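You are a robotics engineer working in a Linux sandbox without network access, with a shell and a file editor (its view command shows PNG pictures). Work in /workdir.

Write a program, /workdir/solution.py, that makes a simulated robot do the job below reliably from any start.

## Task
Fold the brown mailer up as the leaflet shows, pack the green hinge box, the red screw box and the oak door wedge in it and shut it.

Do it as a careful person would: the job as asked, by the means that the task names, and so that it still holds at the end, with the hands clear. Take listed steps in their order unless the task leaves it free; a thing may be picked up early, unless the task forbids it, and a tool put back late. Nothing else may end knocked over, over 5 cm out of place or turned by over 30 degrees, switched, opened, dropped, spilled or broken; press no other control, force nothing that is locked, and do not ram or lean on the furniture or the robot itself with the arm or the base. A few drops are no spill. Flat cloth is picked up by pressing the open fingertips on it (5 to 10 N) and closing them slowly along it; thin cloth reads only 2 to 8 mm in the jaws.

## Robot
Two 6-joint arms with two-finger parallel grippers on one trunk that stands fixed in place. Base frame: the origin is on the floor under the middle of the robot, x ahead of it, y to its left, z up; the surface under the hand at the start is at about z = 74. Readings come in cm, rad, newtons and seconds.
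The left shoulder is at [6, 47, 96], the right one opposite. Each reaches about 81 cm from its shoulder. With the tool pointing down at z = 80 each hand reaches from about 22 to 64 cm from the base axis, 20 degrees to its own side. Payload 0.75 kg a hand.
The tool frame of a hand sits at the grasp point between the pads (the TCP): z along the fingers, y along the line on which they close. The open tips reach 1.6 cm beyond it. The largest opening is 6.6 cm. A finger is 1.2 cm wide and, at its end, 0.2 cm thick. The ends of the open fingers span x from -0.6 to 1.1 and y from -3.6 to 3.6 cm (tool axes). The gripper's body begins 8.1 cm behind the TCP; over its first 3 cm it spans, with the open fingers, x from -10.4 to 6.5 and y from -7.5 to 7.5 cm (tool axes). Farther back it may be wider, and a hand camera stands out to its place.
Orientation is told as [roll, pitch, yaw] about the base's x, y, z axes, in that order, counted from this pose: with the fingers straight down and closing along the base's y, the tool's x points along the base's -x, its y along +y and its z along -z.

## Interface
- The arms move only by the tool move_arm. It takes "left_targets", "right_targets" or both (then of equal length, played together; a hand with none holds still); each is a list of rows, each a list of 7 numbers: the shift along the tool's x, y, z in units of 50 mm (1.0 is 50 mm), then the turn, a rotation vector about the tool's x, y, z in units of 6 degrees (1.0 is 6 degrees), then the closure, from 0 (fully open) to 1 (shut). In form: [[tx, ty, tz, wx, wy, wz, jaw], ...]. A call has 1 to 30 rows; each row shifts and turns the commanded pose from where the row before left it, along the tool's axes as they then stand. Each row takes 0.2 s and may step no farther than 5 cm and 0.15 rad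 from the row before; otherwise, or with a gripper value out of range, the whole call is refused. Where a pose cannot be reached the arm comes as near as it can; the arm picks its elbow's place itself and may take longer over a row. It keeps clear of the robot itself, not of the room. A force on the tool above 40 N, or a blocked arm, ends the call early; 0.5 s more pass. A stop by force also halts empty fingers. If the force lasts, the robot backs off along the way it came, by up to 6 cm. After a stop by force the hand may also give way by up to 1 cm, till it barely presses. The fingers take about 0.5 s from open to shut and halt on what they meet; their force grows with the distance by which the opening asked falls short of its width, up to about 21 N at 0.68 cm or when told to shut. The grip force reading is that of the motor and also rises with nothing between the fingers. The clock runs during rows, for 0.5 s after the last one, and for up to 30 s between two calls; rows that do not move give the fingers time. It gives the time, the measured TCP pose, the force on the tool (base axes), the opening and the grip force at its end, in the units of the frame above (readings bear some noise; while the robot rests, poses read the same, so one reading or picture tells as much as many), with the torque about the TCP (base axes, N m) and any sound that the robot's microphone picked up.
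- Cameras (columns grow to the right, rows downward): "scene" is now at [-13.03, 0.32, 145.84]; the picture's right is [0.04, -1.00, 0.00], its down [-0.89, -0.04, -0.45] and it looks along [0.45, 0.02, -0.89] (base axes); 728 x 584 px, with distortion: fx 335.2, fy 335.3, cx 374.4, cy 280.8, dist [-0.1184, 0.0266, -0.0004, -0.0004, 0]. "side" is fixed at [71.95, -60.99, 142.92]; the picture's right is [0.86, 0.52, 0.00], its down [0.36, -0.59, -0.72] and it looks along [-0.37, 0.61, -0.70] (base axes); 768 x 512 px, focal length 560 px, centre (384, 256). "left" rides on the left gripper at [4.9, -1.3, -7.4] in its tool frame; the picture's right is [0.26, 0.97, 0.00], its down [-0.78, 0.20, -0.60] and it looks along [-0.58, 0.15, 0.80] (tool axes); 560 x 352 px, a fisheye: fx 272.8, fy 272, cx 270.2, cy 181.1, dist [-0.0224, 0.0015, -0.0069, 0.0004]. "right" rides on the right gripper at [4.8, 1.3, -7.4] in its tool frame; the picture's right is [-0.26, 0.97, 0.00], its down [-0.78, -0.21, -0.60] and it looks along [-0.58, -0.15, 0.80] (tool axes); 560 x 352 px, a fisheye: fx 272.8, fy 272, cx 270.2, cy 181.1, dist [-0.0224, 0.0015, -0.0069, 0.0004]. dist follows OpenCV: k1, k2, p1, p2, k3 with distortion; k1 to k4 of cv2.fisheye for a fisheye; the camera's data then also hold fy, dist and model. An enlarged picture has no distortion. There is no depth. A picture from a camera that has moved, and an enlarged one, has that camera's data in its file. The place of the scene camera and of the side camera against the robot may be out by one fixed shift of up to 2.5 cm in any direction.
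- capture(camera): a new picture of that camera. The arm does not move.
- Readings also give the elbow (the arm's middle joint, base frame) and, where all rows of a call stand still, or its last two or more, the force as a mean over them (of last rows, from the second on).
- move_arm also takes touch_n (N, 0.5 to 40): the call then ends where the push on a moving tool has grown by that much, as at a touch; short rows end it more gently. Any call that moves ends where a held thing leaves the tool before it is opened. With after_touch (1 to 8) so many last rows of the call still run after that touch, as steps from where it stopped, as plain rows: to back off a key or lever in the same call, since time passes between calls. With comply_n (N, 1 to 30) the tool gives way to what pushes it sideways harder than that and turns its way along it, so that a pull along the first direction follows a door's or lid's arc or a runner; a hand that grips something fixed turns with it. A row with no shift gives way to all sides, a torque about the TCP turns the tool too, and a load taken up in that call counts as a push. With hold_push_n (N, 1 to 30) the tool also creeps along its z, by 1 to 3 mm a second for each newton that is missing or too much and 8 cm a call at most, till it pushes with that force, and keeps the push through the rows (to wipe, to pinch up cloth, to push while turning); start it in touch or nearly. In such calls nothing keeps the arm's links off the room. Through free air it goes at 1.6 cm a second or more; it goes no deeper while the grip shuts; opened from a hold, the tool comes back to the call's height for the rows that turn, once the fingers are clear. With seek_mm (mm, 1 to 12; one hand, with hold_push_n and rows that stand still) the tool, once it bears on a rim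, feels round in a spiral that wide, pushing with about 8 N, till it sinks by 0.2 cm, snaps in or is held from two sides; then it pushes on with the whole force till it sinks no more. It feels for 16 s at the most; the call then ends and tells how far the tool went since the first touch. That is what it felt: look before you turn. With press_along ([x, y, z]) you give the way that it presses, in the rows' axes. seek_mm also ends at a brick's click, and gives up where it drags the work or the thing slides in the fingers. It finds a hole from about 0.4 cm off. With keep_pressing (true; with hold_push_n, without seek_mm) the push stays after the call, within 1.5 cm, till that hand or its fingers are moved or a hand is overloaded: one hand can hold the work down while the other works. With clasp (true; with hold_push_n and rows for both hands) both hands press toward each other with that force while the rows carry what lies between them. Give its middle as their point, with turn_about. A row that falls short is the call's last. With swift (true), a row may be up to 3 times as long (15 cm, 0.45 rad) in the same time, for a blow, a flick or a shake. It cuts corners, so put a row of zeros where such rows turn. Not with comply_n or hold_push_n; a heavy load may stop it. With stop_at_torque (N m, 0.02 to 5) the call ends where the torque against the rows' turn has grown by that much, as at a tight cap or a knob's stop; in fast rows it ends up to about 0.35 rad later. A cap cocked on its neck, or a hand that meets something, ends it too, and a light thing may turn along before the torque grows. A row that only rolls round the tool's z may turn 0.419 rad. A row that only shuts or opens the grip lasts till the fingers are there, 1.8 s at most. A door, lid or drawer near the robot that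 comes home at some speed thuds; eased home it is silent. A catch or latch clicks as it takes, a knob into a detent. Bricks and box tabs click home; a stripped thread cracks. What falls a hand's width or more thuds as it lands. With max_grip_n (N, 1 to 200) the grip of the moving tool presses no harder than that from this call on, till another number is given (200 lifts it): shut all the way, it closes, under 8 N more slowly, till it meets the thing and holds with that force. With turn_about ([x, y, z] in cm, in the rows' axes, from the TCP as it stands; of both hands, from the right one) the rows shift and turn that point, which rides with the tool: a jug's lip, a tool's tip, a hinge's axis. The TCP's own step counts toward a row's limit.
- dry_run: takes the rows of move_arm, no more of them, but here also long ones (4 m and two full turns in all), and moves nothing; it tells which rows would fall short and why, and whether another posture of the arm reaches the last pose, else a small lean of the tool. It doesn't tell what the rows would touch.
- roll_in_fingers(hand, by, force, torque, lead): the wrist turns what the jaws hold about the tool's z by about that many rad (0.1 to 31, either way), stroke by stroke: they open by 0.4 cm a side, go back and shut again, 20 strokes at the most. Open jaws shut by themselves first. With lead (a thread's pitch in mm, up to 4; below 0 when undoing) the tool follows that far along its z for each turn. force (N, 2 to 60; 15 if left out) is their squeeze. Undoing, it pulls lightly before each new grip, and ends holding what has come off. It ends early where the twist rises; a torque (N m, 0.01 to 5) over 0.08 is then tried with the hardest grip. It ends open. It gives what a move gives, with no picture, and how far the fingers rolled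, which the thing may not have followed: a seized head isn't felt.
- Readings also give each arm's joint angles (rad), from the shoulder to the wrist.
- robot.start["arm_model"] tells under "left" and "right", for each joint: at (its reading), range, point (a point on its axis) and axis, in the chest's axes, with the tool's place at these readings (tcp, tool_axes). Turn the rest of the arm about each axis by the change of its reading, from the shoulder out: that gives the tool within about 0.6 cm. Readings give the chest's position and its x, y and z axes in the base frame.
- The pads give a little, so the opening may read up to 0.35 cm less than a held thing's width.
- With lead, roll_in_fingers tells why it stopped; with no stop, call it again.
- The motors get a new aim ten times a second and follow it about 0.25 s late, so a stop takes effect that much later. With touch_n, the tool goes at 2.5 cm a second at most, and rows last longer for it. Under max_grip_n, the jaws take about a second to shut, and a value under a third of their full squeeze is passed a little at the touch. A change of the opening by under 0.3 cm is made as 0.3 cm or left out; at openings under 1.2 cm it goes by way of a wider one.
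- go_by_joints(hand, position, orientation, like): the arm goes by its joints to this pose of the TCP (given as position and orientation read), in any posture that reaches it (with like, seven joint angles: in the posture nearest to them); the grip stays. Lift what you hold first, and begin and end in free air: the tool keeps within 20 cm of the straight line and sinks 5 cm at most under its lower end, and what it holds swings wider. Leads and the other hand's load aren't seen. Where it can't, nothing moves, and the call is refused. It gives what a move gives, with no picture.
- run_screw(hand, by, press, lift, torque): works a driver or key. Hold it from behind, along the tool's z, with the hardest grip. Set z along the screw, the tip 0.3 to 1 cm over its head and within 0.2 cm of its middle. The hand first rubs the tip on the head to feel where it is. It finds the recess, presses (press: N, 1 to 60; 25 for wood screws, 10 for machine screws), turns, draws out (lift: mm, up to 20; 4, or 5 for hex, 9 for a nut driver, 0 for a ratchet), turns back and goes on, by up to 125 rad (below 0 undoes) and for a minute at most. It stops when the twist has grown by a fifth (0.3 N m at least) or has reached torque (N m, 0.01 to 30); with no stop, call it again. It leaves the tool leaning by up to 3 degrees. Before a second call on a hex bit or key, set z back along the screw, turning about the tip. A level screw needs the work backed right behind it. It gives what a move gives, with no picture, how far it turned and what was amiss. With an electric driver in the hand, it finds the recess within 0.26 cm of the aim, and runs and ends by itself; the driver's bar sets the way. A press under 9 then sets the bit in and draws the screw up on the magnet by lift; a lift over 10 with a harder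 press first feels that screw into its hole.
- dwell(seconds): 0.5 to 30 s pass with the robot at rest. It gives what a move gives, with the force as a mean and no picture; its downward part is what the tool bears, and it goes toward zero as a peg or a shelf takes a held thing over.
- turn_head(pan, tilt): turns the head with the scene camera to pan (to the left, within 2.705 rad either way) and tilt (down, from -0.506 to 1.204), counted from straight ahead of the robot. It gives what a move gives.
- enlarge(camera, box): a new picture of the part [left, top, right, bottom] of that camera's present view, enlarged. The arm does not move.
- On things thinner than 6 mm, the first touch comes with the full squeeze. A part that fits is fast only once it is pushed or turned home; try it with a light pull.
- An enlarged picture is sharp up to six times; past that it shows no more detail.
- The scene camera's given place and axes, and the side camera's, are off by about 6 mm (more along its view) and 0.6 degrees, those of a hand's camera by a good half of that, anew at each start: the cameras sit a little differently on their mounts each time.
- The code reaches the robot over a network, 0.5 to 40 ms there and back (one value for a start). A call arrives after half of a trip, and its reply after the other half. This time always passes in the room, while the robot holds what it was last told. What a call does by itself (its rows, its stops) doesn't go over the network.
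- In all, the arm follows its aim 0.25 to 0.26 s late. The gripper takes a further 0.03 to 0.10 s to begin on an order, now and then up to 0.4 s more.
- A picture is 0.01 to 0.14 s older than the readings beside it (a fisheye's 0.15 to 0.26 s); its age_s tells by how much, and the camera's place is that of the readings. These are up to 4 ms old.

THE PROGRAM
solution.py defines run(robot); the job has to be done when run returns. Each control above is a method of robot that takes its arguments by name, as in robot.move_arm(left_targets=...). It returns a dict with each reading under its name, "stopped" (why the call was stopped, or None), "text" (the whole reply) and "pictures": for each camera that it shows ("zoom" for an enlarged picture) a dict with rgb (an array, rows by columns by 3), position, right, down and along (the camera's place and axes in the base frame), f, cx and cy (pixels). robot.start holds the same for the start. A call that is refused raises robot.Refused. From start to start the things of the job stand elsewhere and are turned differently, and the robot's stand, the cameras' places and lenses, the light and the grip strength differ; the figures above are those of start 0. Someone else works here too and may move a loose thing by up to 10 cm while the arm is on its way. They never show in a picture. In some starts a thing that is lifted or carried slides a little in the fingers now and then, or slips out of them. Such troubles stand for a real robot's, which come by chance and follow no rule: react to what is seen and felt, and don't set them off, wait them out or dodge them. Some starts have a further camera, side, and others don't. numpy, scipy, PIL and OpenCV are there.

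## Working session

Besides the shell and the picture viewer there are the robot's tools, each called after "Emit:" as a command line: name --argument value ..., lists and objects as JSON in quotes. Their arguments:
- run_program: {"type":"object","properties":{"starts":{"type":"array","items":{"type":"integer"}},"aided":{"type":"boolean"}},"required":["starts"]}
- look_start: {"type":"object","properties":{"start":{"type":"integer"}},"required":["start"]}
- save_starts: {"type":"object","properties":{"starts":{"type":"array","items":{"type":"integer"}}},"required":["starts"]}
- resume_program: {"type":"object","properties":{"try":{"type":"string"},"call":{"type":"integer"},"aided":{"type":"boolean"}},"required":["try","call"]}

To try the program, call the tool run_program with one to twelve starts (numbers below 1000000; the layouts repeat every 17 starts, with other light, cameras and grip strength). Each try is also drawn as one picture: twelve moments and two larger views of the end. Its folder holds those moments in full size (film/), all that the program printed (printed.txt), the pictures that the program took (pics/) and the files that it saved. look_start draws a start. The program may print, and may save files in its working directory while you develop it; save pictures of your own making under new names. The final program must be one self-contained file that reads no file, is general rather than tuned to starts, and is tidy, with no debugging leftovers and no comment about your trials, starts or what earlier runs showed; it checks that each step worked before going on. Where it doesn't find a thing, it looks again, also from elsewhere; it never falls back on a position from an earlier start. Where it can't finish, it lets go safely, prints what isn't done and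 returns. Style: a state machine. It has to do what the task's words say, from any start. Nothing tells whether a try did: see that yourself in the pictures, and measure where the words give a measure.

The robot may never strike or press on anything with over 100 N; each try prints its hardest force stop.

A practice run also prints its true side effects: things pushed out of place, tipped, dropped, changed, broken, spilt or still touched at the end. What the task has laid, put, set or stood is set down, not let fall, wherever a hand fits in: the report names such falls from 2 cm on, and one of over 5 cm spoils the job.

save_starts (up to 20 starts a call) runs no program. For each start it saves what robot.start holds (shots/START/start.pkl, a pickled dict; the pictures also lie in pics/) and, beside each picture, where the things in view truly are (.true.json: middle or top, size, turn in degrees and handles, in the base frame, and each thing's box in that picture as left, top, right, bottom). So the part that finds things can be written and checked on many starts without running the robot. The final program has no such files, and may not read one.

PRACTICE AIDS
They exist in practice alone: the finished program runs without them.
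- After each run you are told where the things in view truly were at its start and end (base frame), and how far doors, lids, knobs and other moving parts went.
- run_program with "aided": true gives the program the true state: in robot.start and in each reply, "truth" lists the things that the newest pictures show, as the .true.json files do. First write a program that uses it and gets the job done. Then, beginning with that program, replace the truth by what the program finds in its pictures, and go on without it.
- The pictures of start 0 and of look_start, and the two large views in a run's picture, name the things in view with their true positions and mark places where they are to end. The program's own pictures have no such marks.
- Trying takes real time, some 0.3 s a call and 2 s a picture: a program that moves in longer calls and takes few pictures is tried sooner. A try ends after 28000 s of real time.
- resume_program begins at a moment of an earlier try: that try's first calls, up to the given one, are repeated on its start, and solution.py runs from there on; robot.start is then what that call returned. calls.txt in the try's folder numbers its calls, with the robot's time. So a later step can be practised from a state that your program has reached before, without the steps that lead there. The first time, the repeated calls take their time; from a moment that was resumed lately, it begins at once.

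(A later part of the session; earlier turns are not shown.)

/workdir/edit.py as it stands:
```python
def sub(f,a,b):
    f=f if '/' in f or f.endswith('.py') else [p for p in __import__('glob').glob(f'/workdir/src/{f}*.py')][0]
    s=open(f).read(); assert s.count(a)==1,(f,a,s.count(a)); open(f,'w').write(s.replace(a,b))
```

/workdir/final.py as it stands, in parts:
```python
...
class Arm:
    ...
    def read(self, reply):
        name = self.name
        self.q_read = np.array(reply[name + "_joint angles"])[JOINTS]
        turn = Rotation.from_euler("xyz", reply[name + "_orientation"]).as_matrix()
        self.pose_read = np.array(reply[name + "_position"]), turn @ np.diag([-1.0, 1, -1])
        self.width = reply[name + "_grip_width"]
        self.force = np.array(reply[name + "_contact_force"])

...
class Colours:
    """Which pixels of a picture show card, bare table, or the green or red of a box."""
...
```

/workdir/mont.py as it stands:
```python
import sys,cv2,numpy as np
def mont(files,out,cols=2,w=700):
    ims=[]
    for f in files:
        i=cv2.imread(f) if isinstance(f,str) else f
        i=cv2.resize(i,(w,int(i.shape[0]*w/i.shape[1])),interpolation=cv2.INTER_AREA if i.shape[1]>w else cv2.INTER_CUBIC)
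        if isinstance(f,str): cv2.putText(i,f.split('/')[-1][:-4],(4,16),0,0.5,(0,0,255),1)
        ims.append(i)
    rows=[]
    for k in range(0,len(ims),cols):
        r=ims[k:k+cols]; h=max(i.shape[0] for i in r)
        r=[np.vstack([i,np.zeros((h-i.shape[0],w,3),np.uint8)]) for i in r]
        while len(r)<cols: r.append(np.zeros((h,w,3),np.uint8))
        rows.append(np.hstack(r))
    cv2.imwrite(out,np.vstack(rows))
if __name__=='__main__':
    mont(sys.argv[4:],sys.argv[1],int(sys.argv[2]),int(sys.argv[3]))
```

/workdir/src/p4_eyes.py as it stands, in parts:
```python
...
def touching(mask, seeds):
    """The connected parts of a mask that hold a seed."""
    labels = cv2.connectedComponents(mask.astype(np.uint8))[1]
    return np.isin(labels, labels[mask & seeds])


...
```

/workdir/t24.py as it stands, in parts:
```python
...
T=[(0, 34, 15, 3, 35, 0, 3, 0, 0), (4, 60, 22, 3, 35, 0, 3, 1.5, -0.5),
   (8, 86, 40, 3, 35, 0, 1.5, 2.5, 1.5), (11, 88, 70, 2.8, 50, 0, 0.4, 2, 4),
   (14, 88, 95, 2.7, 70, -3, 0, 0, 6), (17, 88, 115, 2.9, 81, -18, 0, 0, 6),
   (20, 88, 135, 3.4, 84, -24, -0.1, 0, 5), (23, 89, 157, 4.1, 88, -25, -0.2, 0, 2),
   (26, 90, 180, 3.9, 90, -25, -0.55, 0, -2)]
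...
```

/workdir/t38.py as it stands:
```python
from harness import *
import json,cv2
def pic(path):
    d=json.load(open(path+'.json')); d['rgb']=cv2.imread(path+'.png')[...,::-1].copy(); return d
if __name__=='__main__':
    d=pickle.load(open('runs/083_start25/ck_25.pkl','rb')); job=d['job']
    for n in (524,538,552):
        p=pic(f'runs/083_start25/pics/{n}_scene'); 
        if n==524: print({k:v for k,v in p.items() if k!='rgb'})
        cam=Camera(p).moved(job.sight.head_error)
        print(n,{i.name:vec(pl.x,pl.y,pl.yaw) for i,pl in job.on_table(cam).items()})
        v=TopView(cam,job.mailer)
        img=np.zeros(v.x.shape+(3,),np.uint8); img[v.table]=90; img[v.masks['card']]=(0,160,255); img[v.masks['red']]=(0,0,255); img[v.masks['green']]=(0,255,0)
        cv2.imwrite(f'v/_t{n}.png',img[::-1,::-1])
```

View /workdir/v/a.png

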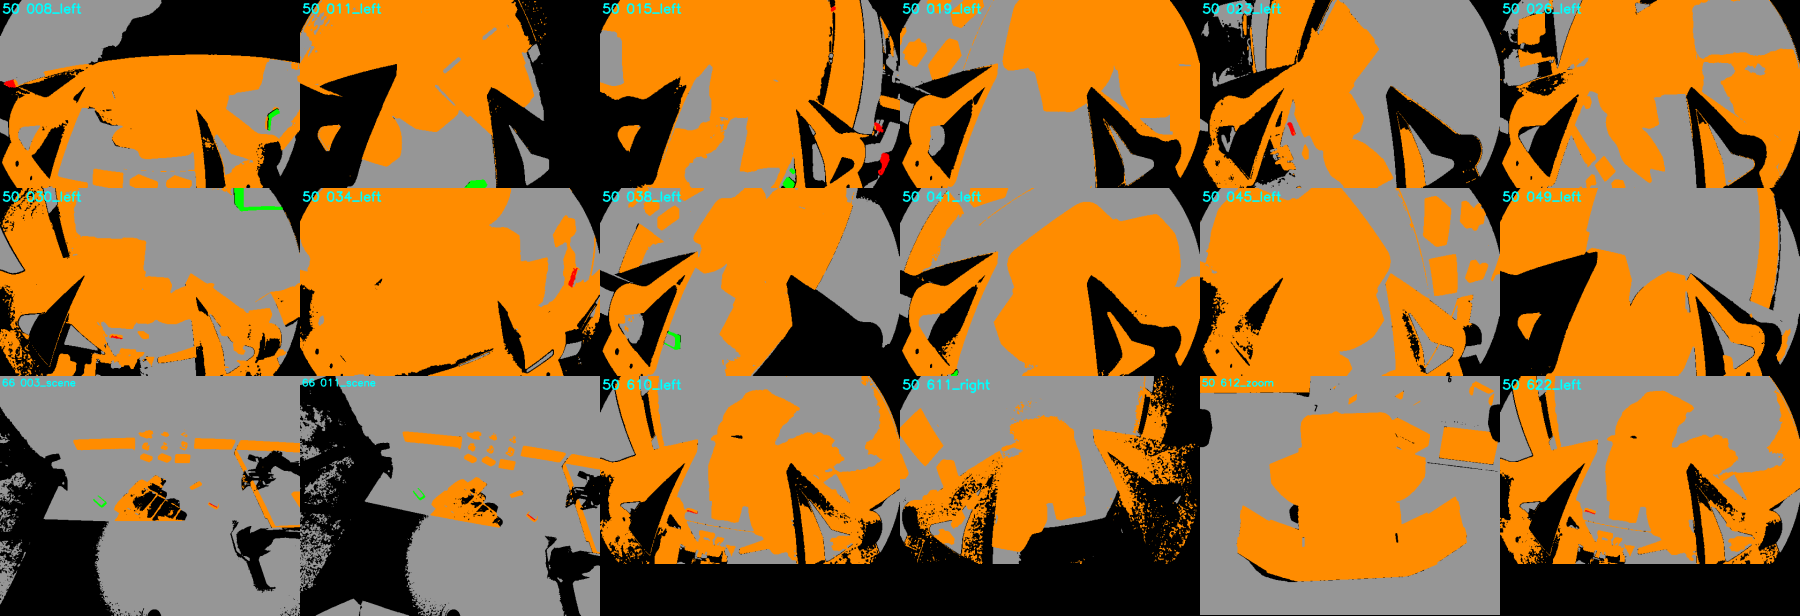

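View /workdir/v/b.png

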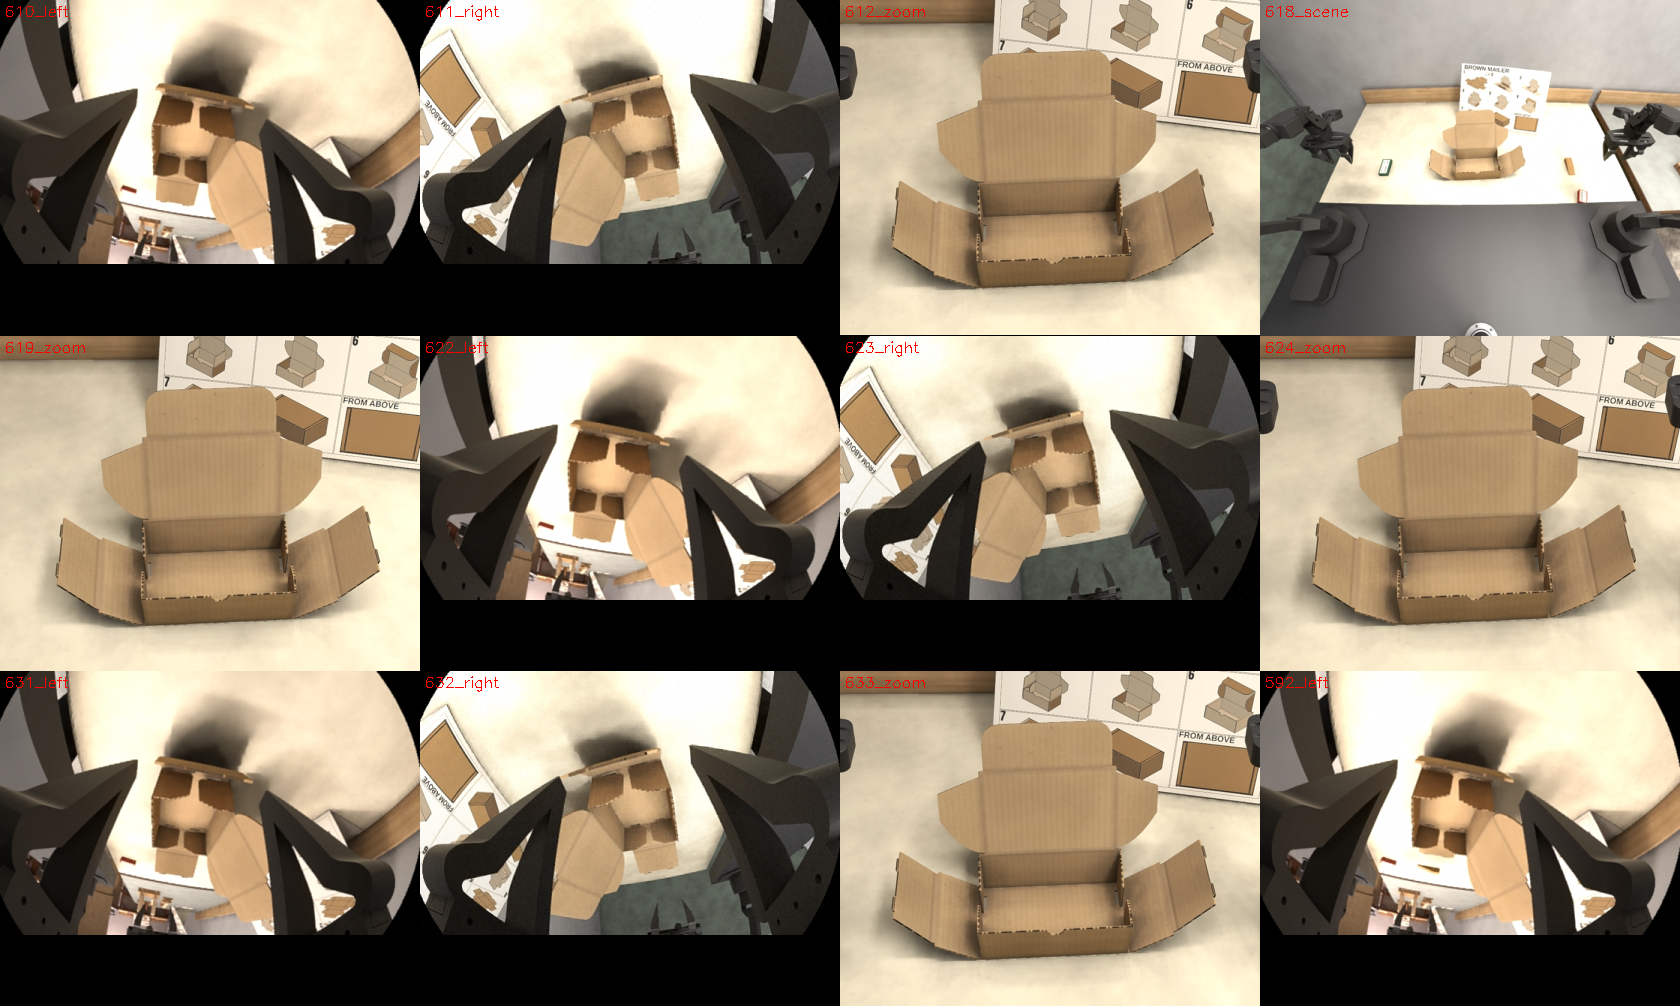

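Emit:
save_starts --starts '[1000,1001,1002,1003,1004,1005,1006,1007,1008,1009,1010,1011,1012,1013,1014,1015,1016,1017,1018,1019]'

```text
shots/1000: start.pkl, pics/000_scene.true.json, pics/000_right.true.json, pics/000_left.true.json, pics/000_side.true.json
shots/1001: start.pkl, pics/000_scene.true.json, pics/000_right.true.json, pics/000_left.true.json, pics/000_side.true.json
shots/1002: start.pkl, pics/000_scene.true.json, pics/000_right.true.json, pics/000_left.true.json, pics/000_side.true.json
shots/1003: start.pkl, pics/000_scene.true.json, pics/000_right.true.json, pics/000_left.true.json, pics/000_side.true.json
shots/1004: start.pkl, pics/000_scene.true.json, pics/000_right.true.json, pics/000_left.true.json, pics/000_side.true.json
shots/1005: start.pkl, pics/000_scene.true.json, pics/000_right.true.json, pics/000_left.true.json, pics/000_side.true.json
shots/1006: start.pkl, pics/000_scene.true.json, pics/000_right.true.json, pics/000_left.true.json, pics/000_side.true.json
shots/1007: start.pkl, pics/000_scene.true.json, pics/000_right.true.json, pics/000_left.true.json, pics/000_side.true.json
shots/1008: start.pkl, pics/000_scene.true.json, pics/000_right.true.json, pics/000_left.true.json, pics/000_side.true.json
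shots/1009: start.pkl, pics/000_scene.true.json, pics/000_right.true.json, pics/000_left.true.json, pics/000_side.true.json
shots/1010: start.pkl, pics/000_scene.true.json, pics/000_right.true.json, pics/000_left.true.json, pics/000_side.true.json
shots/1011: start.pkl, pics/000_scene.true.json, pics/000_right.true.json, pics/000_left.true.json, pics/000_side.true.json
shots/1012: start.pkl, pics/000_scene.true.json, pics/000_right.true.json, pics/000_left.true.json, pics/000_side.true.json
shots/1013: start.pkl, pics/000_scene.true.json, pics/000_right.true.json, pics/000_left.true.json, pics/000_side.true.json
shots/1014: start.pkl, pics/000_scene.true.json, pics/000_right.true.json, pics/000_left.true.json, pics/000_side.true.json
shots/1015: start.pkl, pics/000_scene.true.json, pics/000_right.true.json, pics/000_left.true.json, pics/000_side.true.json
shots/1016: start.pkl, pics/000_scene.true.json, pics/000_right.true.json, pics/000_left.true.json, pics/000_side.true.json
shots/1017: start.pkl, pics/000_scene.true.json, pics/000_right.true.json, pics/000_left.true.json, pics/000_side.true.json
shots/1018: start.pkl, pics/000_scene.true.json, pics/000_right.true.json, pics/000_left.true.json, pics/000_side.true.json
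shots/1019: start.pkl, pics/000_scene.true.json, pics/000_right.true.json, pics/000_left.true.json, pics/000_side.true.json
```

```bash
cd /workdir && cat > t46.py <<'E'
import cv2,numpy as np
import matplotlib; matplotlib.use('Agg')
E
python3 t46.py 2>&1 | tail -1; python3 - <<'E'
import cv2,numpy as np
im=cv2.imread('/workdir/runs/086_start50/pics/610_left.png')[...,::-1]
b=cv2.GaussianBlur(im.astype(np.float32),(0,0),1.5)
for x in range(150,520,15): print(x,b[25,x].round(), b[90,x].round())
im=cv2.imread('/workdir/runs/086_start66/pics/003_scene.png')[...,::-1]
b=cv2.GaussianBlur(im.astype(np.float32),(0,0),1.5)
for x in range(130,620,20): print(x,b[325,x].round())
E
```

```text
ModuleNotFoundError: No module named 'matplotlib'
150 [255. 255. 246.] [255. 255. 251.]
165 [255. 255. 249.] [255. 255. 254.]
180 [254. 255. 250.] [255. 255. 253.]
195 [255. 255. 247.] [255. 255. 242.]
210 [255. 255. 240.] [255. 255. 234.]
225 [255. 255. 242.] [210. 189. 162.]
240 [255. 255. 239.] [112.  99.  83.]
255 [254. 254. 227.] [82. 72. 59.]
270 [255. 249. 216.] [77. 68. 55.]
285 [254. 236. 203.] [78. 68. 55.]
300 [254. 233. 199.] [92. 80. 64.]
315 [254. 235. 201.] [105.  91.  73.]
330 [255. 243. 210.] [156. 138. 114.]
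345 [255. 248. 213.] [254. 235. 200.]
360 [255. 244. 210.] [255. 248. 213.]
375 [255. 240. 207.] [254. 251. 216.]
390 [255. 241. 207.] [255. 255. 222.]
405 [254. 251. 217.] [255. 255. 223.]
420 [255. 249. 215.] [255. 254. 221.]
435 [254. 246. 211.] [255. 247. 212.]
450 [255. 245. 210.] [255. 244. 208.]
465 [255. 244. 210.] [255. 243. 209.]
480 [255. 241. 208.] [255. 246. 212.]
495 [254. 235. 201.] [255. 241. 205.]
510 [255. 233. 199.] [255. 241. 206.]
130 [239. 237. 211.]
150 [208. 209. 185.]
170 [213. 213. 190.]
190 [233. 232. 206.]
210 [254. 253. 242.]
230 [255. 254. 254.]
250 [254. 255. 254.]
270 [254. 254. 254.]
290 [254. 240. 186.]
310 [251. 235. 190.]
330 [255. 248. 191.]
350 [253. 242. 185.]
370 [253. 250. 191.]
390 [254. 254. 195.]
410 [254. 250. 194.]
430 [254. 252. 195.]
450 [253. 253. 253.]
470 [253. 253. 253.]
490 [254. 254. 254.]
510 [254. 253. 253.]
530 [251. 249. 220.]
550 [254. 254. 255.]
570 [253. 253. 253.]
590 [254. 254. 254.]
610 [254. 254. 254.]
```

Emit:
save_starts --starts '[1020,1021,1022,1023,1024,1025,1026,1027,1028,1029,1030,1031,1032,1033,1034,1035,1036,1037,1038,1039]'

```text
shots/1020: start.pkl, pics/000_scene.true.json, pics/000_right.true.json, pics/000_left.true.json, pics/000_side.true.json
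shots/1021: start.pkl, pics/000_scene.true.json, pics/000_right.true.json, pics/000_left.true.json, pics/000_side.true.json
shots/1022: start.pkl, pics/000_scene.true.json, pics/000_right.true.json, pics/000_left.true.json, pics/000_side.true.json
shots/1023: start.pkl, pics/000_scene.true.json, pics/000_right.true.json, pics/000_left.true.json, pics/000_side.true.json
shots/1024: start.pkl, pics/000_scene.true.json, pics/000_right.true.json, pics/000_left.true.json, pics/000_side.true.json
shots/1025: start.pkl, pics/000_scene.true.json, pics/000_right.true.json, pics/000_left.true.json, pics/000_side.true.json
shots/1026: start.pkl, pics/000_scene.true.json, pics/000_right.true.json, pics/000_left.true.json, pics/000_side.true.json
shots/1027: start.pkl, pics/000_scene.true.json, pics/000_right.true.json, pics/000_left.true.json, pics/000_side.true.json
shots/1028: start.pkl, pics/000_scene.true.json, pics/000_right.true.json, pics/000_left.true.json, pics/000_side.true.json
shots/1029: start.pkl, pics/000_scene.true.json, pics/000_right.true.json, pics/000_left.true.json, pics/000_side.true.json
shots/1030: start.pkl, pics/000_scene.true.json, pics/000_right.true.json, pics/000_left.true.json, pics/000_side.true.json
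shots/1031: start.pkl, pics/000_scene.true.json, pics/000_right.true.json, pics/000_left.true.json, pics/000_side.true.json
shots/1032: start.pkl, pics/000_scene.true.json, pics/000_right.true.json, pics/000_left.true.json, pics/000_side.true.json
shots/1033: start.pkl, pics/000_scene.true.json, pics/000_right.true.json, pics/000_left.true.json, pics/000_side.true.json
shots/1034: start.pkl, pics/000_scene.true.json, pics/000_right.true.json, pics/000_left.true.json, pics/000_side.true.json
shots/1035: start.pkl, pics/000_scene.true.json, pics/000_right.true.json, pics/000_left.true.json, pics/000_side.true.json
shots/1036: start.pkl, pics/000_scene.true.json, pics/000_right.true.json, pics/000_left.true.json, pics/000_side.true.json
shots/1037: start.pkl, pics/000_scene.true.json, pics/000_right.true.json, pics/000_left.true.json, pics/000_side.true.json
shots/1038: start.pkl, pics/000_scene.true.json, pics/000_right.true.json, pics/000_left.true.json, pics/000_side.true.json
shots/1039: start.pkl, pics/000_scene.true.json, pics/000_right.true.json, pics/000_left.true.json, pics/000_side.true.json
```

Emit:
save_starts --starts '[1040,1041,1042,1043,1044,1045,1046,1047,1048,1049,1050,1051,1052,1053,1054,1055,1056,1057,1058,1059]'

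```text
shots/1040: start.pkl, pics/000_scene.true.json, pics/000_right.true.json, pics/000_left.true.json, pics/000_side.true.json
shots/1041: start.pkl, pics/000_scene.true.json, pics/000_right.true.json, pics/000_left.true.json, pics/000_side.true.json
shots/1042: start.pkl, pics/000_scene.true.json, pics/000_right.true.json, pics/000_left.true.json, pics/000_side.true.json
shots/1043: start.pkl, pics/000_scene.true.json, pics/000_right.true.json, pics/000_left.true.json, pics/000_side.true.json
shots/1044: start.pkl, pics/000_scene.true.json, pics/000_right.true.json, pics/000_left.true.json, pics/000_side.true.json
shots/1045: start.pkl, pics/000_scene.true.json, pics/000_right.true.json, pics/000_left.true.json, pics/000_side.true.json
shots/1046: start.pkl, pics/000_scene.true.json, pics/000_right.true.json, pics/000_left.true.json, pics/000_side.true.json
shots/1047: start.pkl, pics/000_scene.true.json, pics/000_right.true.json, pics/000_left.true.json, pics/000_side.true.json
shots/1048: start.pkl, pics/000_scene.true.json, pics/000_right.true.json, pics/000_left.true.json, pics/000_side.true.json
shots/1049: start.pkl, pics/000_scene.true.json, pics/000_right.true.json, pics/000_left.true.json, pics/000_side.true.json
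shots/1050: start.pkl, pics/000_scene.true.json, pics/000_right.true.json, pics/000_left.true.json, pics/000_side.true.json
shots/1051: start.pkl, pics/000_scene.true.json, pics/000_right.true.json, pics/000_left.true.json, pics/000_side.true.json
shots/1052: start.pkl, pics/000_scene.true.json, pics/000_right.true.json, pics/000_left.true.json, pics/000_side.true.json
shots/1053: start.pkl, pics/000_scene.true.json, pics/000_right.true.json, pics/000_left.true.json, pics/000_side.true.json
shots/1054: start.pkl, pics/000_scene.true.json, pics/000_right.true.json, pics/000_left.true.json, pics/000_side.true.json
shots/1055: start.pkl, pics/000_scene.true.json, pics/000_right.true.json, pics/000_left.true.json, pics/000_side.true.json
shots/1056: start.pkl, pics/000_scene.true.json, pics/000_right.true.json, pics/000_left.true.json, pics/000_side.true.json
shots/1057: start.pkl, pics/000_scene.true.json, pics/000_right.true.json, pics/000_left.true.json, pics/000_side.true.json
shots/1058: start.pkl, pics/000_scene.true.json, pics/000_right.true.json, pics/000_left.true.json, pics/000_side.true.json
shots/1059: start.pkl, pics/000_scene.true.json, pics/000_right.true.json, pics/000_left.true.json, pics/000_side.true.json
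```

```bash
cd /workdir && cat > t46.py <<'E'
import cv2,numpy as np,glob
from mont import mont
rows=[]
for f in glob.glob('shots/*/pics/000_*.png')+glob.glob('runs/08[1346]_*/pics/000_*.png'):
    if 'side' in f: continue
    im=cv2.imread(f)[...,::-1].astype(np.float32); b=cv2.GaussianBlur(im,(0,0),1.5)
    rows.append((f,(b.max(2)>250).mean(),(b.min(2)>248).mean(),np.percentile(b.mean(2),95)))
for cam in ('scene','left|right'):
    r=sorted([x for x in rows if any(c in x[0].split('/')[-1] for c in cam.split('|'))],key=lambda x:-x[3]-100*x[1])
    print(cam,len(r),'p95 pctl',np.percentile([x[3] for x in r],[0,5,25,50,75,90,95,100]).round())
    for x in r[:8]+r[-3:]: print('  ',x[0],'%.2f %.2f %.0f'%x[1:])
    ims=[]
    for x in r[:9]+r[-3:]:
        i=cv2.imread(x[0]); cv2.putText(i,x[0].split('/')[1][-7:]+x[0].split('_')[-1][:2],(4,24),0,0.8,(0,0,255),2); ims.append(i)
    mont(ims,f'v/x_{cam[:4]}.png',4,400)
E
python3 t46.py
```

```text
scene 111 p95 pctl [190. 215. 230. 241. 247. 251. 253. 255.]
   shots/1041/pics/000_scene.png 0.27 0.17 255
   runs/086_start66/pics/000_scene.png 0.19 0.12 254
   shots/1038/pics/000_scene.png 0.13 0.07 254
   runs/086_start50/pics/000_scene.png 0.14 0.05 253
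   shots/9/pics/000_scene.png 0.12 0.05 252
   shots/1000/pics/000_scene.png 0.09 0.07 254
   shots/1055/pics/000_scene.png 0.08 0.07 254
   runs/086_start64/pics/000_scene.png 0.08 0.07 254
   shots/1010/pics/000_scene.png 0.00 0.00 203
   shots/1025/pics/000_scene.png 0.00 0.00 199
   shots/1043/pics/000_scene.png 0.00 0.00 190
left|right 222 p95 pctl [162. 200. 218. 235. 247. 253. 254. 255.]
   shots/1035/pics/000_left.png 0.55 0.32 254
   shots/1033/pics/000_right.png 0.49 0.28 255
   shots/3/pics/000_left.png 0.42 0.23 255
   shots/1044/pics/000_right.png 0.34 0.15 254
   runs/083_start25/pics/000_right.png 0.34 0.19 254
   runs/081_start25/pics/000_right.png 0.34 0.19 254
   runs/086_start66/pics/000_right.png 0.33 0.14 254
   runs/086_start64/pics/000_right.png 0.31 0.21 255
   shots/1029/pics/000_right.png 0.00 0.00 189
   shots/1020/pics/000_left.png 0.00 0.00 173
   shots/1012/pics/000_left.png 0.00 0.00 162
```

View /workdir/v/x_scen.png

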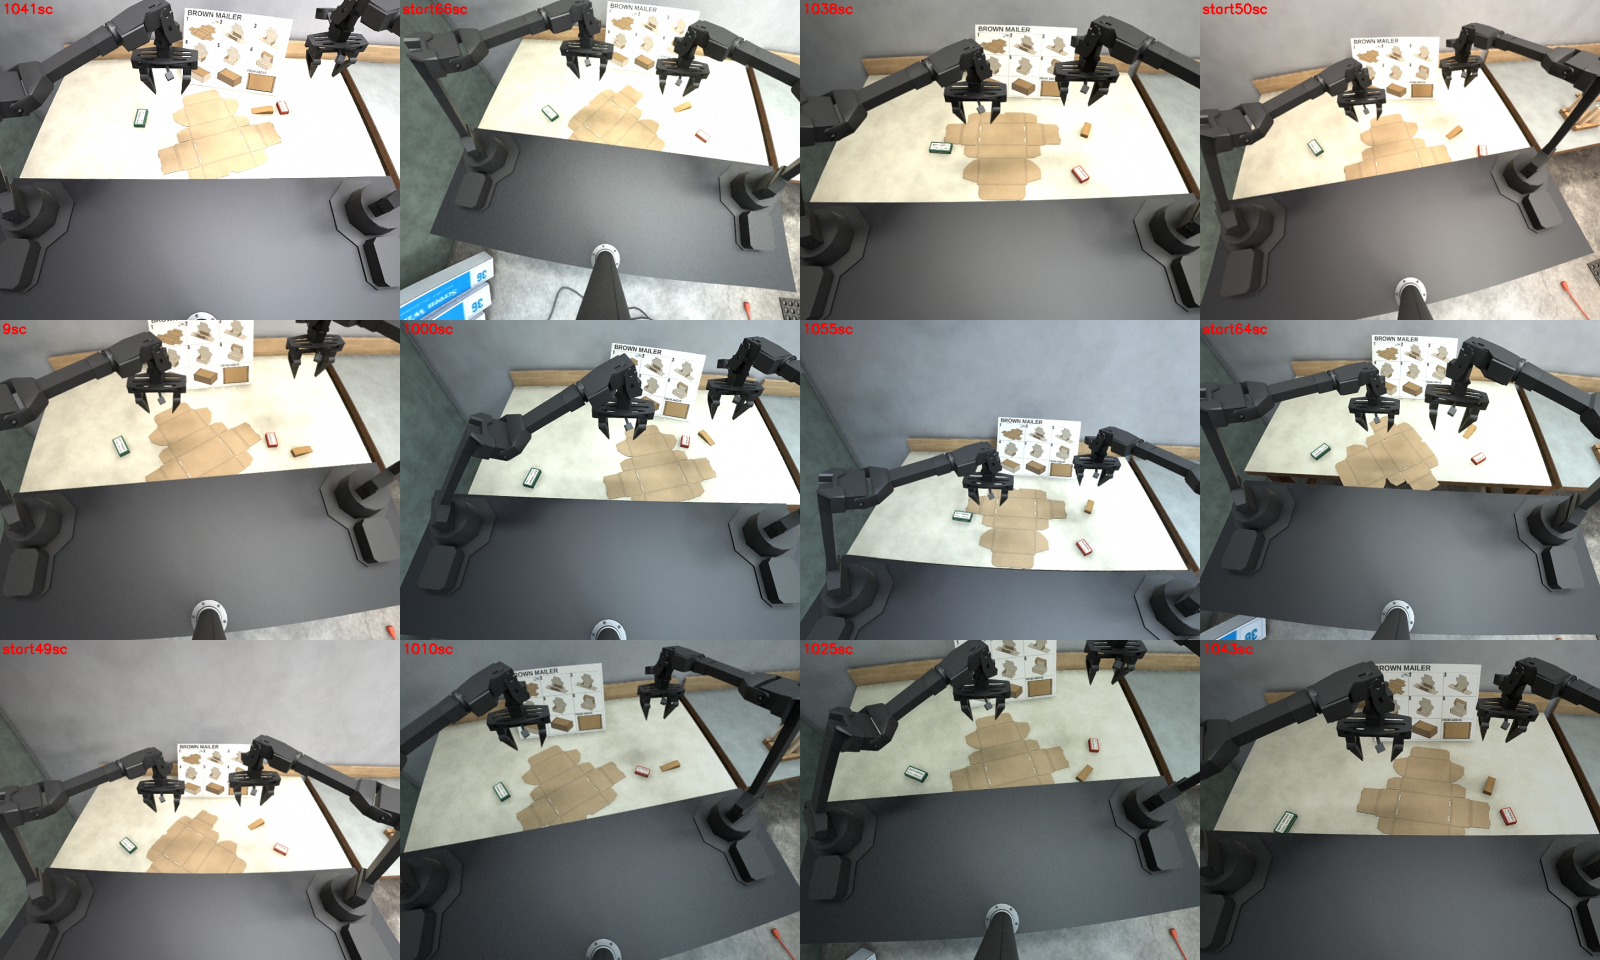

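View /workdir/v/x_left.png

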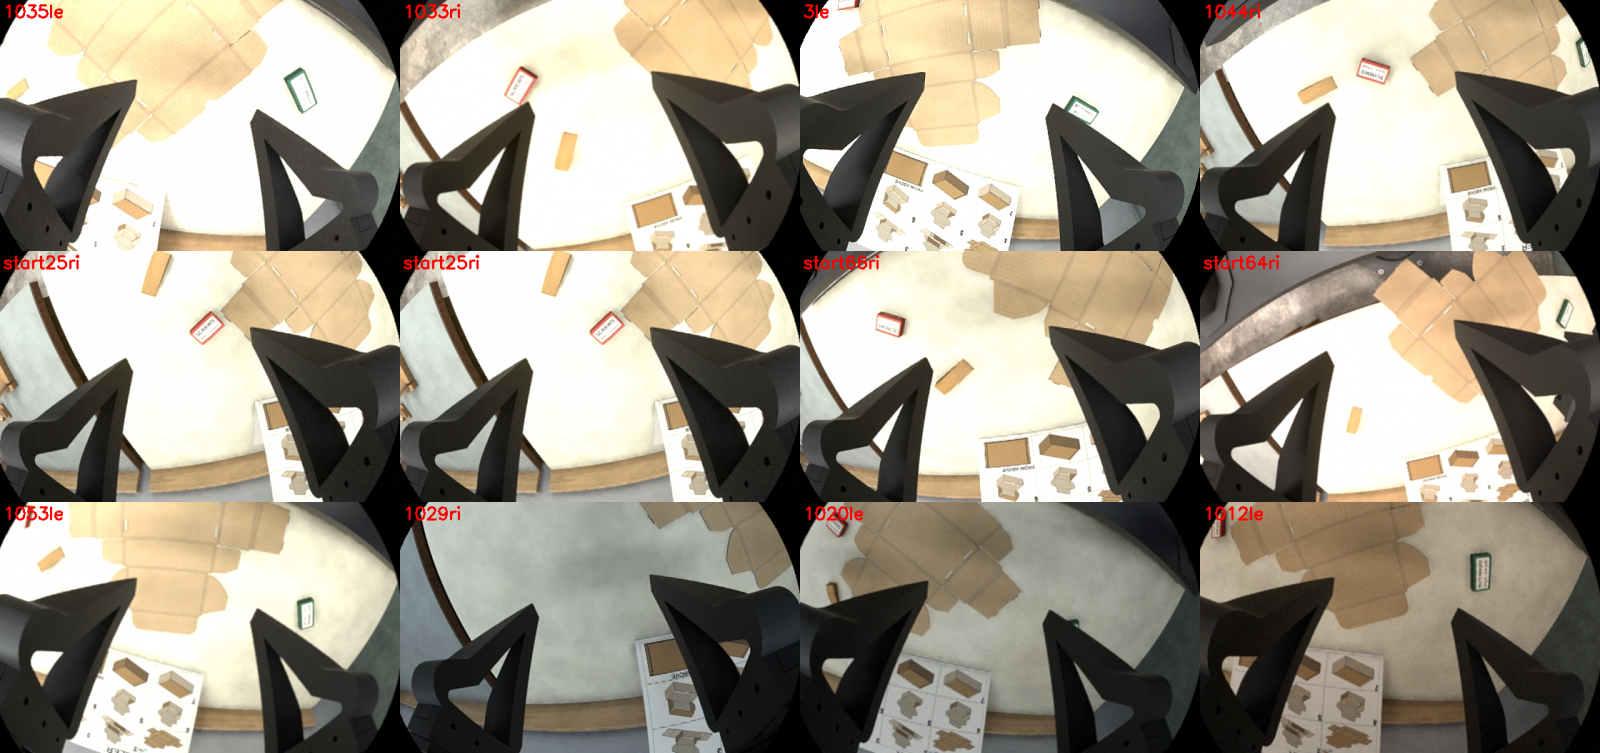

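```bash
cd /workdir && export OMP_NUM_THREADS=1 && grep -n "Colours\|colours\.\|\.warmth\|\.light\|\.blue" src/*.py | cut -c1-190; cat src/p6_table.py; cat > t47.py <<'E'
from t38 import *
import glob
R=[]
for f in glob.glob('shots/*/pics/000_*.png'):
    if 'side' in f: continue
    rgb=cv2.imread(f)[...,::-1].copy(); s=cv2.GaussianBlur(rgb.astype(np.float32),(0,0),0.8)
    if (s.max(2)>250).mean()>0.01: continue
    c=Colours(rgb); L=np.log(s+6); w=L[...,0]-L[...,2]; r=L[...,0]-L[...,1]
    t=c.table&(c.light>-0.2); k=cv2.erode((c.card&(c.light>-0.7)).astype(np.uint8),np.ones((5,5)))>0
    if k.sum()<500: continue
    R.append([np.median(w[t]),np.median(r[t]),np.median(w[k]),np.median(r[k]),np.median(c.warmth[k]),np.median(r[k])-np.median(r[t]),np.median(c.light[k])])
R=np.array(R); print(len(R)); print('tw tr cw cr dw dr dl'); print(np.percentile(R,[0,2,10,50,90,98,100],axis=0).round(2))
E
python3 t47.py
```

```text
src/p4_eyes.py:46:class Colours:
src/p4_eyes.py:56:        self.light, self.warmth, self.blue = light, warmth, smooth[..., 2]
src/p4_eyes.py:137:        colours = Colours(picture["rgb"])
src/p4_eyes.py:138:        self.card, self.table = colours.card.astype(np.float32), colours.table.astype(np.float32)
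src/p4_eyes.py:139:        self.blue, self.light = colours.blue, colours.light
src/p4_eyes.py:169:        card, table, blue = (sample(image, lines) for image in (self.card, self.table, self.blue))
src/p4b_folds.py:51:        light = cv2.resize(self.light, (3 * columns, 3 * rows), interpolation=cv2.INTER_AREA)
src/p6_table.py:33:        self.camera, colours = camera, Colours(camera.picture["rgb"])
src/p6_table.py:37:                                        for mask in (colours.table, colours.card, colours.green, colours.red))
# --------------------------------------------------------------------------
# What else is on the table
# --------------------------------------------------------------------------

# colour: the mask that shows it; size: length, width and the heights of its two ends; slot: its X in the box.
Item = namedtuple("Item", "name colour size slot")
ITEMS = (Item("green hinge box", "green", (8.2, 4.2, 1.8, 1.8), -4.6),
         Item("oak door wedge", "card", (8.6, 3.0, 1.9, 0.2), 5.1),
         Item("red screw box", "red", (5.8, 3.6, 1.8, 1.8), 0.55))


def item_corners(item, place):
    length, width, *heights = item.size
    corners = [(end * length / 2, side * width / 2, z)
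               for end, height in zip((-1, 1), heights) for side in (-1, 1) for z in (0, height)]
    return corners @ place.axes.T + place.origin


def box_floor(camera, mailer):
    """The colours, as logarithms, of the part of the box's floor that shows over its front wall."""
    xs, ys = np.mgrid[-8:8.1:0.25, -1.5:4.6:0.25].reshape(2, -1)
    pixels = camera.project(np.c_[xs, ys, np.full_like(xs, 1.2)] @ mailer.axes.T + mailer.origin)
    smooth = cv2.GaussianBlur(camera.picture["rgb"].astype(np.float32), (0, 0), 1)
    return np.log(np.transpose([sample(plane, pixels) for plane in cv2.split(smooth)]) + 6)


class TopView:
    """A picture redrawn as if all in it lay flat on the table; rows run along x and columns along y."""

    CORNER, SIZE, SCALE = vec(10, -66), (90, 132), 5

    def __init__(self, camera, mailer):
        self.camera, colours = camera, Colours(camera.picture["rgb"])
        self.x, self.y = np.indices(np.multiply(self.SIZE, self.SCALE)) / self.SCALE + self.CORNER[:, None, None]
        pixels = camera.project(np.stack([self.x, self.y, np.full_like(self.x, TABLE_Z)], -1)).reshape(*self.x.shape, 2)
        self.table, card, green, red = (sample(mask, pixels) > 0.4
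                                        for mask in (colours.table, colours.card, colours.green, colours.red))
        self.mailer = self.grown(sum(self.cover(outline) for outline in mailer.outlines().values()), 0.8)
        card = cv2.morphologyEx((card & ~self.mailer).astype(np.uint8), cv2.MORPH_OPEN, np.ones((5, 5))) > 0
        self.masks = {"green": green, "red": red, "card": card}

    def grown(self, mask, distance):
        return cv2.distanceTransform((mask == 0).astype(np.uint8), cv2.DIST_L2, 3) <= distance * self.SCALE

    def cover(self, points):
        """The part of the view that a convex thing hides."""
        eye = self.camera.place
        flat = eye[:2] + (points - eye)[:, :2] * ((eye[2] - TABLE_Z) / np.maximum(eye[2] - points[:, 2:], 0.5))
        hull = cv2.convexHull(np.round((flat - self.CORNER)[:, ::-1] * self.SCALE * 16).astype(np.int32))
        return cv2.fillConvexPoly(np.zeros(self.x.shape, np.uint8), hull, 1, shift=4) > 0

    def blobs(self, mask):
        """Connected parts of a mask, the largest first."""
        count, labels, stats, _ = cv2.connectedComponentsWithStats(mask.astype(np.uint8))
        return [labels == k for k in sorted(range(1, count), key=lambda k: -stats[k, cv2.CC_STAT_AREA])[:12]]

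    def near_edge(self):
        """The x from which on the table is seen."""
        bare = (self.table | self.mailer).sum(1) < 55 * self.SCALE
        return self.x[bare & (self.x[:, 0] < 35), 0].max(initial=self.CORNER[0])

    def leaflet_foot(self):
        """The middle of the leaflet's foot, from the brown drawings low on it."""
        drawings = self.blobs(self.masks["card"] & (self.x > 52) & (np.abs(self.y) < 45))
        corners = [(self.x[blob].min(), self.y[blob].min()) for blob in drawings if blob.sum() > 48 * self.SCALE ** 2]
        nearest = min((x for x, _ in corners), default=80)
        return Place(nearest - 2.5, min((y for x, y in corners if x < nearest + 8), default=-22) + 22, 0)

    def hemmed_in(self, mask):
        """Whether a patch runs out of the view or has little bare table round it, as a piece of the furniture does."""
        near = self.grown(mask, 1)
        return near.sum() > near[1:-1, 1:-1].sum() or self.table[self.grown(mask, 2.5) & ~near].mean() < 0.4

    def find(self, item, region):
        """Where an item lies within a region of the view, or None. Parts of it may be hidden."""
        mask = self.masks[item.colour] & region
        area = item.size[0] * item.size[1] * self.SCALE ** 2
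        best, best_score = None, 0.25 * area
        for blob in self.blobs(self.grown(mask, 0.8))[:5]:
            hull = cv2.convexHull(cv2.findNonZero((blob & mask).astype(np.uint8)))
            solid = cv2.fillConvexPoly(np.zeros(mask.shape, np.uint8), hull, 1) > 0
            if not 0.25 * area < solid.sum() < 3.5 * area or self.hemmed_in(solid):
                continue
            evidence = np.where(solid, 1, -self.table.astype(np.int8))

            def score(x):
                covered = evidence[self.cover(item_corners(item, Place(*x)))]
                return covered.sum() - 0.1 * len(covered) - np.sum(solid) + np.sum(covered > 0)

            middle = self.x[solid].mean(), self.y[solid].mean()
            starts = sorted((vec(*middle, yaw) for yaw in range(0, 360, 20)), key=score)
            x = max((climb(score, start, (0.8, 0.8, 8), 3) for start in starts[-3:]), key=score)
            if score(x) > best_score:
                best, best_score = Place(*x), score(x)
        return best
90
tw tr cw cr dw dr dl
[[ 0.   -0.06  0.27  0.06  0.26  0.12 -0.55]
 [ 0.01 -0.03  0.28  0.08  0.26  0.12 -0.51]
 [ 0.04 -0.03  0.32  0.1   0.26  0.12 -0.47]
 [ 0.09  0.    0.37  0.13  0.28  0.12 -0.39]
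 [ 0.15  0.03  0.46  0.16  0.32  0.13 -0.32]
 [ 0.19  0.07  0.49  0.19  0.36  0.14 -0.28]
 [ 0.29  0.09  0.61  0.23  0.37  0.14 -0.28]]
```

```bash
cd /workdir && export OMP_NUM_THREADS=1 && cp src/p4_eyes.py old/p4_eyes_086.py && cat > _e.py <<'E'
from edit import sub
s=open('src/p4_eyes.py').read()
a=s.index('class Colours:'); b=s.index('        self.light, self.warmth, self.blue')
new='''def balanced(smooth):
    """A picture's colours as logarithms, such that the bare table is grey, and its brightest parts near zero.

    Overexposed channels tell nothing of the table's colour, and are restored from the others.
    """
    logs, clipped = np.log(smooth + 6), smooth > 246
    light, warmth = logs.mean(2), logs[..., 0] - logs[..., 2]
    top = np.percentile(light, 95)
    even = np.hypot(*np.gradient(cv2.GaussianBlur(logs[..., 2], (0, 0), 1.2))) < 0.015
    brightest = (light >= top) & (warmth < np.median(warmth[light >= top]) + 0.1)
    plain = touching(even & (light > top - 0.3), brightest) & ~clipped.any(2)
    cast = np.median(np.vstack([logs[plain] - light[plain, None], np.zeros((300, 3))]), 0)
    logs -= top + cast
    red, green, blue = np.moveaxis(np.where(clipped, logs.max(2, keepdims=True), logs), 2, 0)
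    return np.where(clipped[..., 0], np.maximum(red, green + 0.75 * (green - blue)), red), green, blue


class Colours:
    """Which pixels of a picture show card, bare table, or the green or red of a box."""

    def __init__(self, rgb):
        smooth = cv2.GaussianBlur(rgb.astype(np.float32), (0, 0), 0.8)
        red, green, blue = balanced(smooth)
        light, warmth, redness = (red + green + blue) / 3, red - blue, red - green
'''
s=s[:a]+new+s[b:]
s=s.replace("self.light, self.warmth, self.blue = light, warmth, smooth[..., 2]","self.light, self.blue = light, smooth[..., 2]")
open('src/p4_eyes.py','w').write(s)
E
python3 _e.py; sed -n 25,75p src/p4b_folds.py; cat > t48.py <<'E'
from t38 import *
import glob,sys,time,random
from mont import mont
s=open('old/p4_eyes_086.py').read(); ns=dict(globals()); exec(s[s.index('class Colours:'):s.index('# ----',s.index('class Colours:'))],ns); Old=ns['Colours']
def paint(c):
    img=np.zeros(c.card.shape+(3,),np.uint8); img[c.table]=150; img[c.card]=(0,140,255); img[c.red]=(0,0,255); img[c.green]=(0,255,0); return img
if __name__=='__main__':
    fs=[f for f in glob.glob('runs/08[46]_*/pics/*.png') if 'side' not in f]; random.seed(1); random.shuffle(fs); fs=fs[:1200]+[f for f in glob.glob('shots/*/pics/000_*.png') if 'side' not in f]
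    R=[];T=[0,0]
    for f in fs:
        rgb=cv2.imread(f)[...,::-1].copy(); t=time.time(); o=Old(rgb); T[0]+=time.time()-t; t=time.time(); n=Colours(rgb); T[1]+=time.time()-t
        lit=o.light>-1.0
        R.append((f,((o.card&~n.card)&lit).mean(),((n.card&~o.card)&lit).mean(),(rgb.max(2)>250).mean()))
    print(np.array(T)/len(fs)); pickle.dump(R,open('v/t48.pkl','wb'))
    for k in (1,2):
        for clip in (0,1):
            r=sorted([x for x in R if (x[3]>0.03)==clip],key=lambda x:-x[k]); print('lost' if k==1 else 'gained','clipped' if clip else 'plain',len(r),np.percentile([x[k] for x in r],[50,90,99,100]).round(3)); print('   ',[(x[0].replace('/pics',''),round(x[k],2)) for x in r[:4]])
E
python3 t48.py
```

```text
    return numbers


LINES, LINES_AHEAD = line_marks()
FLAT_MAP = flat_map()


def in_sight(points, eye, mailer):
    """Which points no panel hides from an eye."""
    turns, shifts = mailer.placing
    flat = (np.vstack([points, eye]) - shifts[:, None]) @ turns - vec(*FLAT_CORNER, CARD / 2)
    panel, point = np.nonzero(flat[:, :-1, 2] * np.sign(flat[:, -1:, 2]) < -0.1)
    far, near = flat[panel, point], flat[panel, -1]
    crossing = (far + (near - far) * (far[:, 2] / (far[:, 2] - near[:, 2]))[:, None])[:, :2] * FLAT_SCALE
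    x, y = np.clip(crossing, 0, np.subtract(FLAT_MAP.shape[::-1], 1)).astype(int).T
    return np.bincount(point[FLAT_MAP[y, x] == panel], minlength=len(points)) == 0


class View(Match):
    """A picture of the mailer that also shows its edges where card lies before card."""

    def __init__(self, camera, mailer):
        distance = np.linalg.norm(camera.place - mailer.origin - 3 * UP)
        super().__init__(camera.picture, CELL * camera.picture["f"] / distance)
        self.camera = camera
        rows, columns = self.evidence.shape
        light = cv2.resize(self.light, (3 * columns, 3 * rows), interpolation=cv2.INTER_AREA)
        dx, dy = (cv2.Sobel(light, -1, *order) / 8 for order in ((1, 0), (0, 1)))
        self.lines = []
        for angle in np.arange(BEARINGS) * 180 / BEARINGS:
            across = np.abs(dy * cos(angle) - dx * sin(angle)) - 0.7 * np.abs(dx * cos(angle) + dy * sin(angle))
            self.lines.append(cv2.dilate(np.clip(across / 0.05, 0, 1), np.ones((3, 3)))[1::3, 1::3])
        self.lines = np.array(self.lines) - 0.4

    def outline(self, mailer):
        """Cells with an edge less cells without one, where the mailer's edges should show."""
        points = LINES.placed(mailer)
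        seen = in_sight(points, self.camera.place, mailer)
        here, ahead = self.camera.project(points[seen]), self.camera.project(LINES_AHEAD.placed(mailer)[seen])
        bearing = np.round(np.arctan2(*(ahead - here).T[::-1]) / np.pi * BEARINGS) % BEARINGS
        cells = np.c_[bearing, (here[:, ::-1] + 0.5) // self.shrink].astype(int)
        cells = cells[((cells >= 0) & (cells < self.lines.shape)).all(1)]
        return self.lines.ravel()[np.unique(np.ravel_multi_index(cells.T, self.lines.shape))].sum()

    def score(self, mailer):
        return self.overlap(self.camera, mailer) + 2 * self.outline(mailer)


# The folds that are searched together, and the angles tried for each; a side's two upper creases bend alike.
SEARCHES = [{"back wall": range(0, 101, 12), "lid": range(-24, 97, 12)}, {"front wall": range(0, 101, 10)},
            *({f"{hand} outer wall": range(0, 91, 15), f"{hand} inner wall": range(0, 91, 10)} for hand in HANDS),
[0.02 0.06]
lost plain 903 [0.   0.   0.   0.01]
    [('runs/084_start35/045_left.png', np.float64(0.0)), ('runs/086_start45/097_scene.png', np.float64(0.0)), ('runs/086_start45/137_scene.png', np.float64(0.0)), ('shots/1017/000_scene.png', np.float64(0.0))]
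lost clipped 528 [0.   0.01 0.04 0.09]
    [('runs/086_start50/541_left.png', np.float64(0.09)), ('runs/086_start50/435_left.png', np.float64(0.09)), ('runs/086_start50/503_left.png', np.float64(0.06)), ('runs/086_start50/117_left.png', np.float64(0.05))]
gained plain 903 [0.   0.   0.   0.01]
    [('runs/084_start39/046_left.png', np.float64(0.01)), ('runs/084_start23/008_left.png', np.float64(0.0)), ('shots/1033/000_left.png', np.float64(0.0)), ('runs/086_start38/034_left.png', np.float64(0.0))]
gained clipped 528 [0.   0.   0.07 0.67]
    [('shots/1058/000_scene.png', np.float64(0.67)), ('runs/086_start50/124_left.png', np.float64(0.26)), ('runs/086_start50/041_left.png', np.float64(0.09)), ('shots/1050/000_scene.png', np.float64(0.08))]
```

```bash
cd /workdir && export OMP_NUM_THREADS=1 && cat > t49.py <<'E'
from t48 import *
ims=[]
for f in sys.argv[1:]:
    rgb=cv2.imread(f)[...,::-1].copy(); a=rgb[...,::-1].copy(); cv2.putText(a,f.replace('/pics','')[-22:-4],(4,24),0,0.8,(0,0,255),2)
    ims+=[cv2.resize(i,(300,200),interpolation=cv2.INTER_AREA) for i in (a,paint(Old(rgb)),paint(Colours(rgb)))]
mont(ims,'v/a.png',6,300)
E
P=runs/086_start50/pics; python3 t49.py shots/1058/pics/000_scene.png $P/124_left.png $P/041_left.png shots/1050/pics/000_scene.png $P/541_left.png $P/610_left.png $P/026_left.png runs/086_start66/pics/003_scene.png shots/1035/pics/000_left.png shots/1041/pics/000_scene.png
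```

```text
(no output)
```

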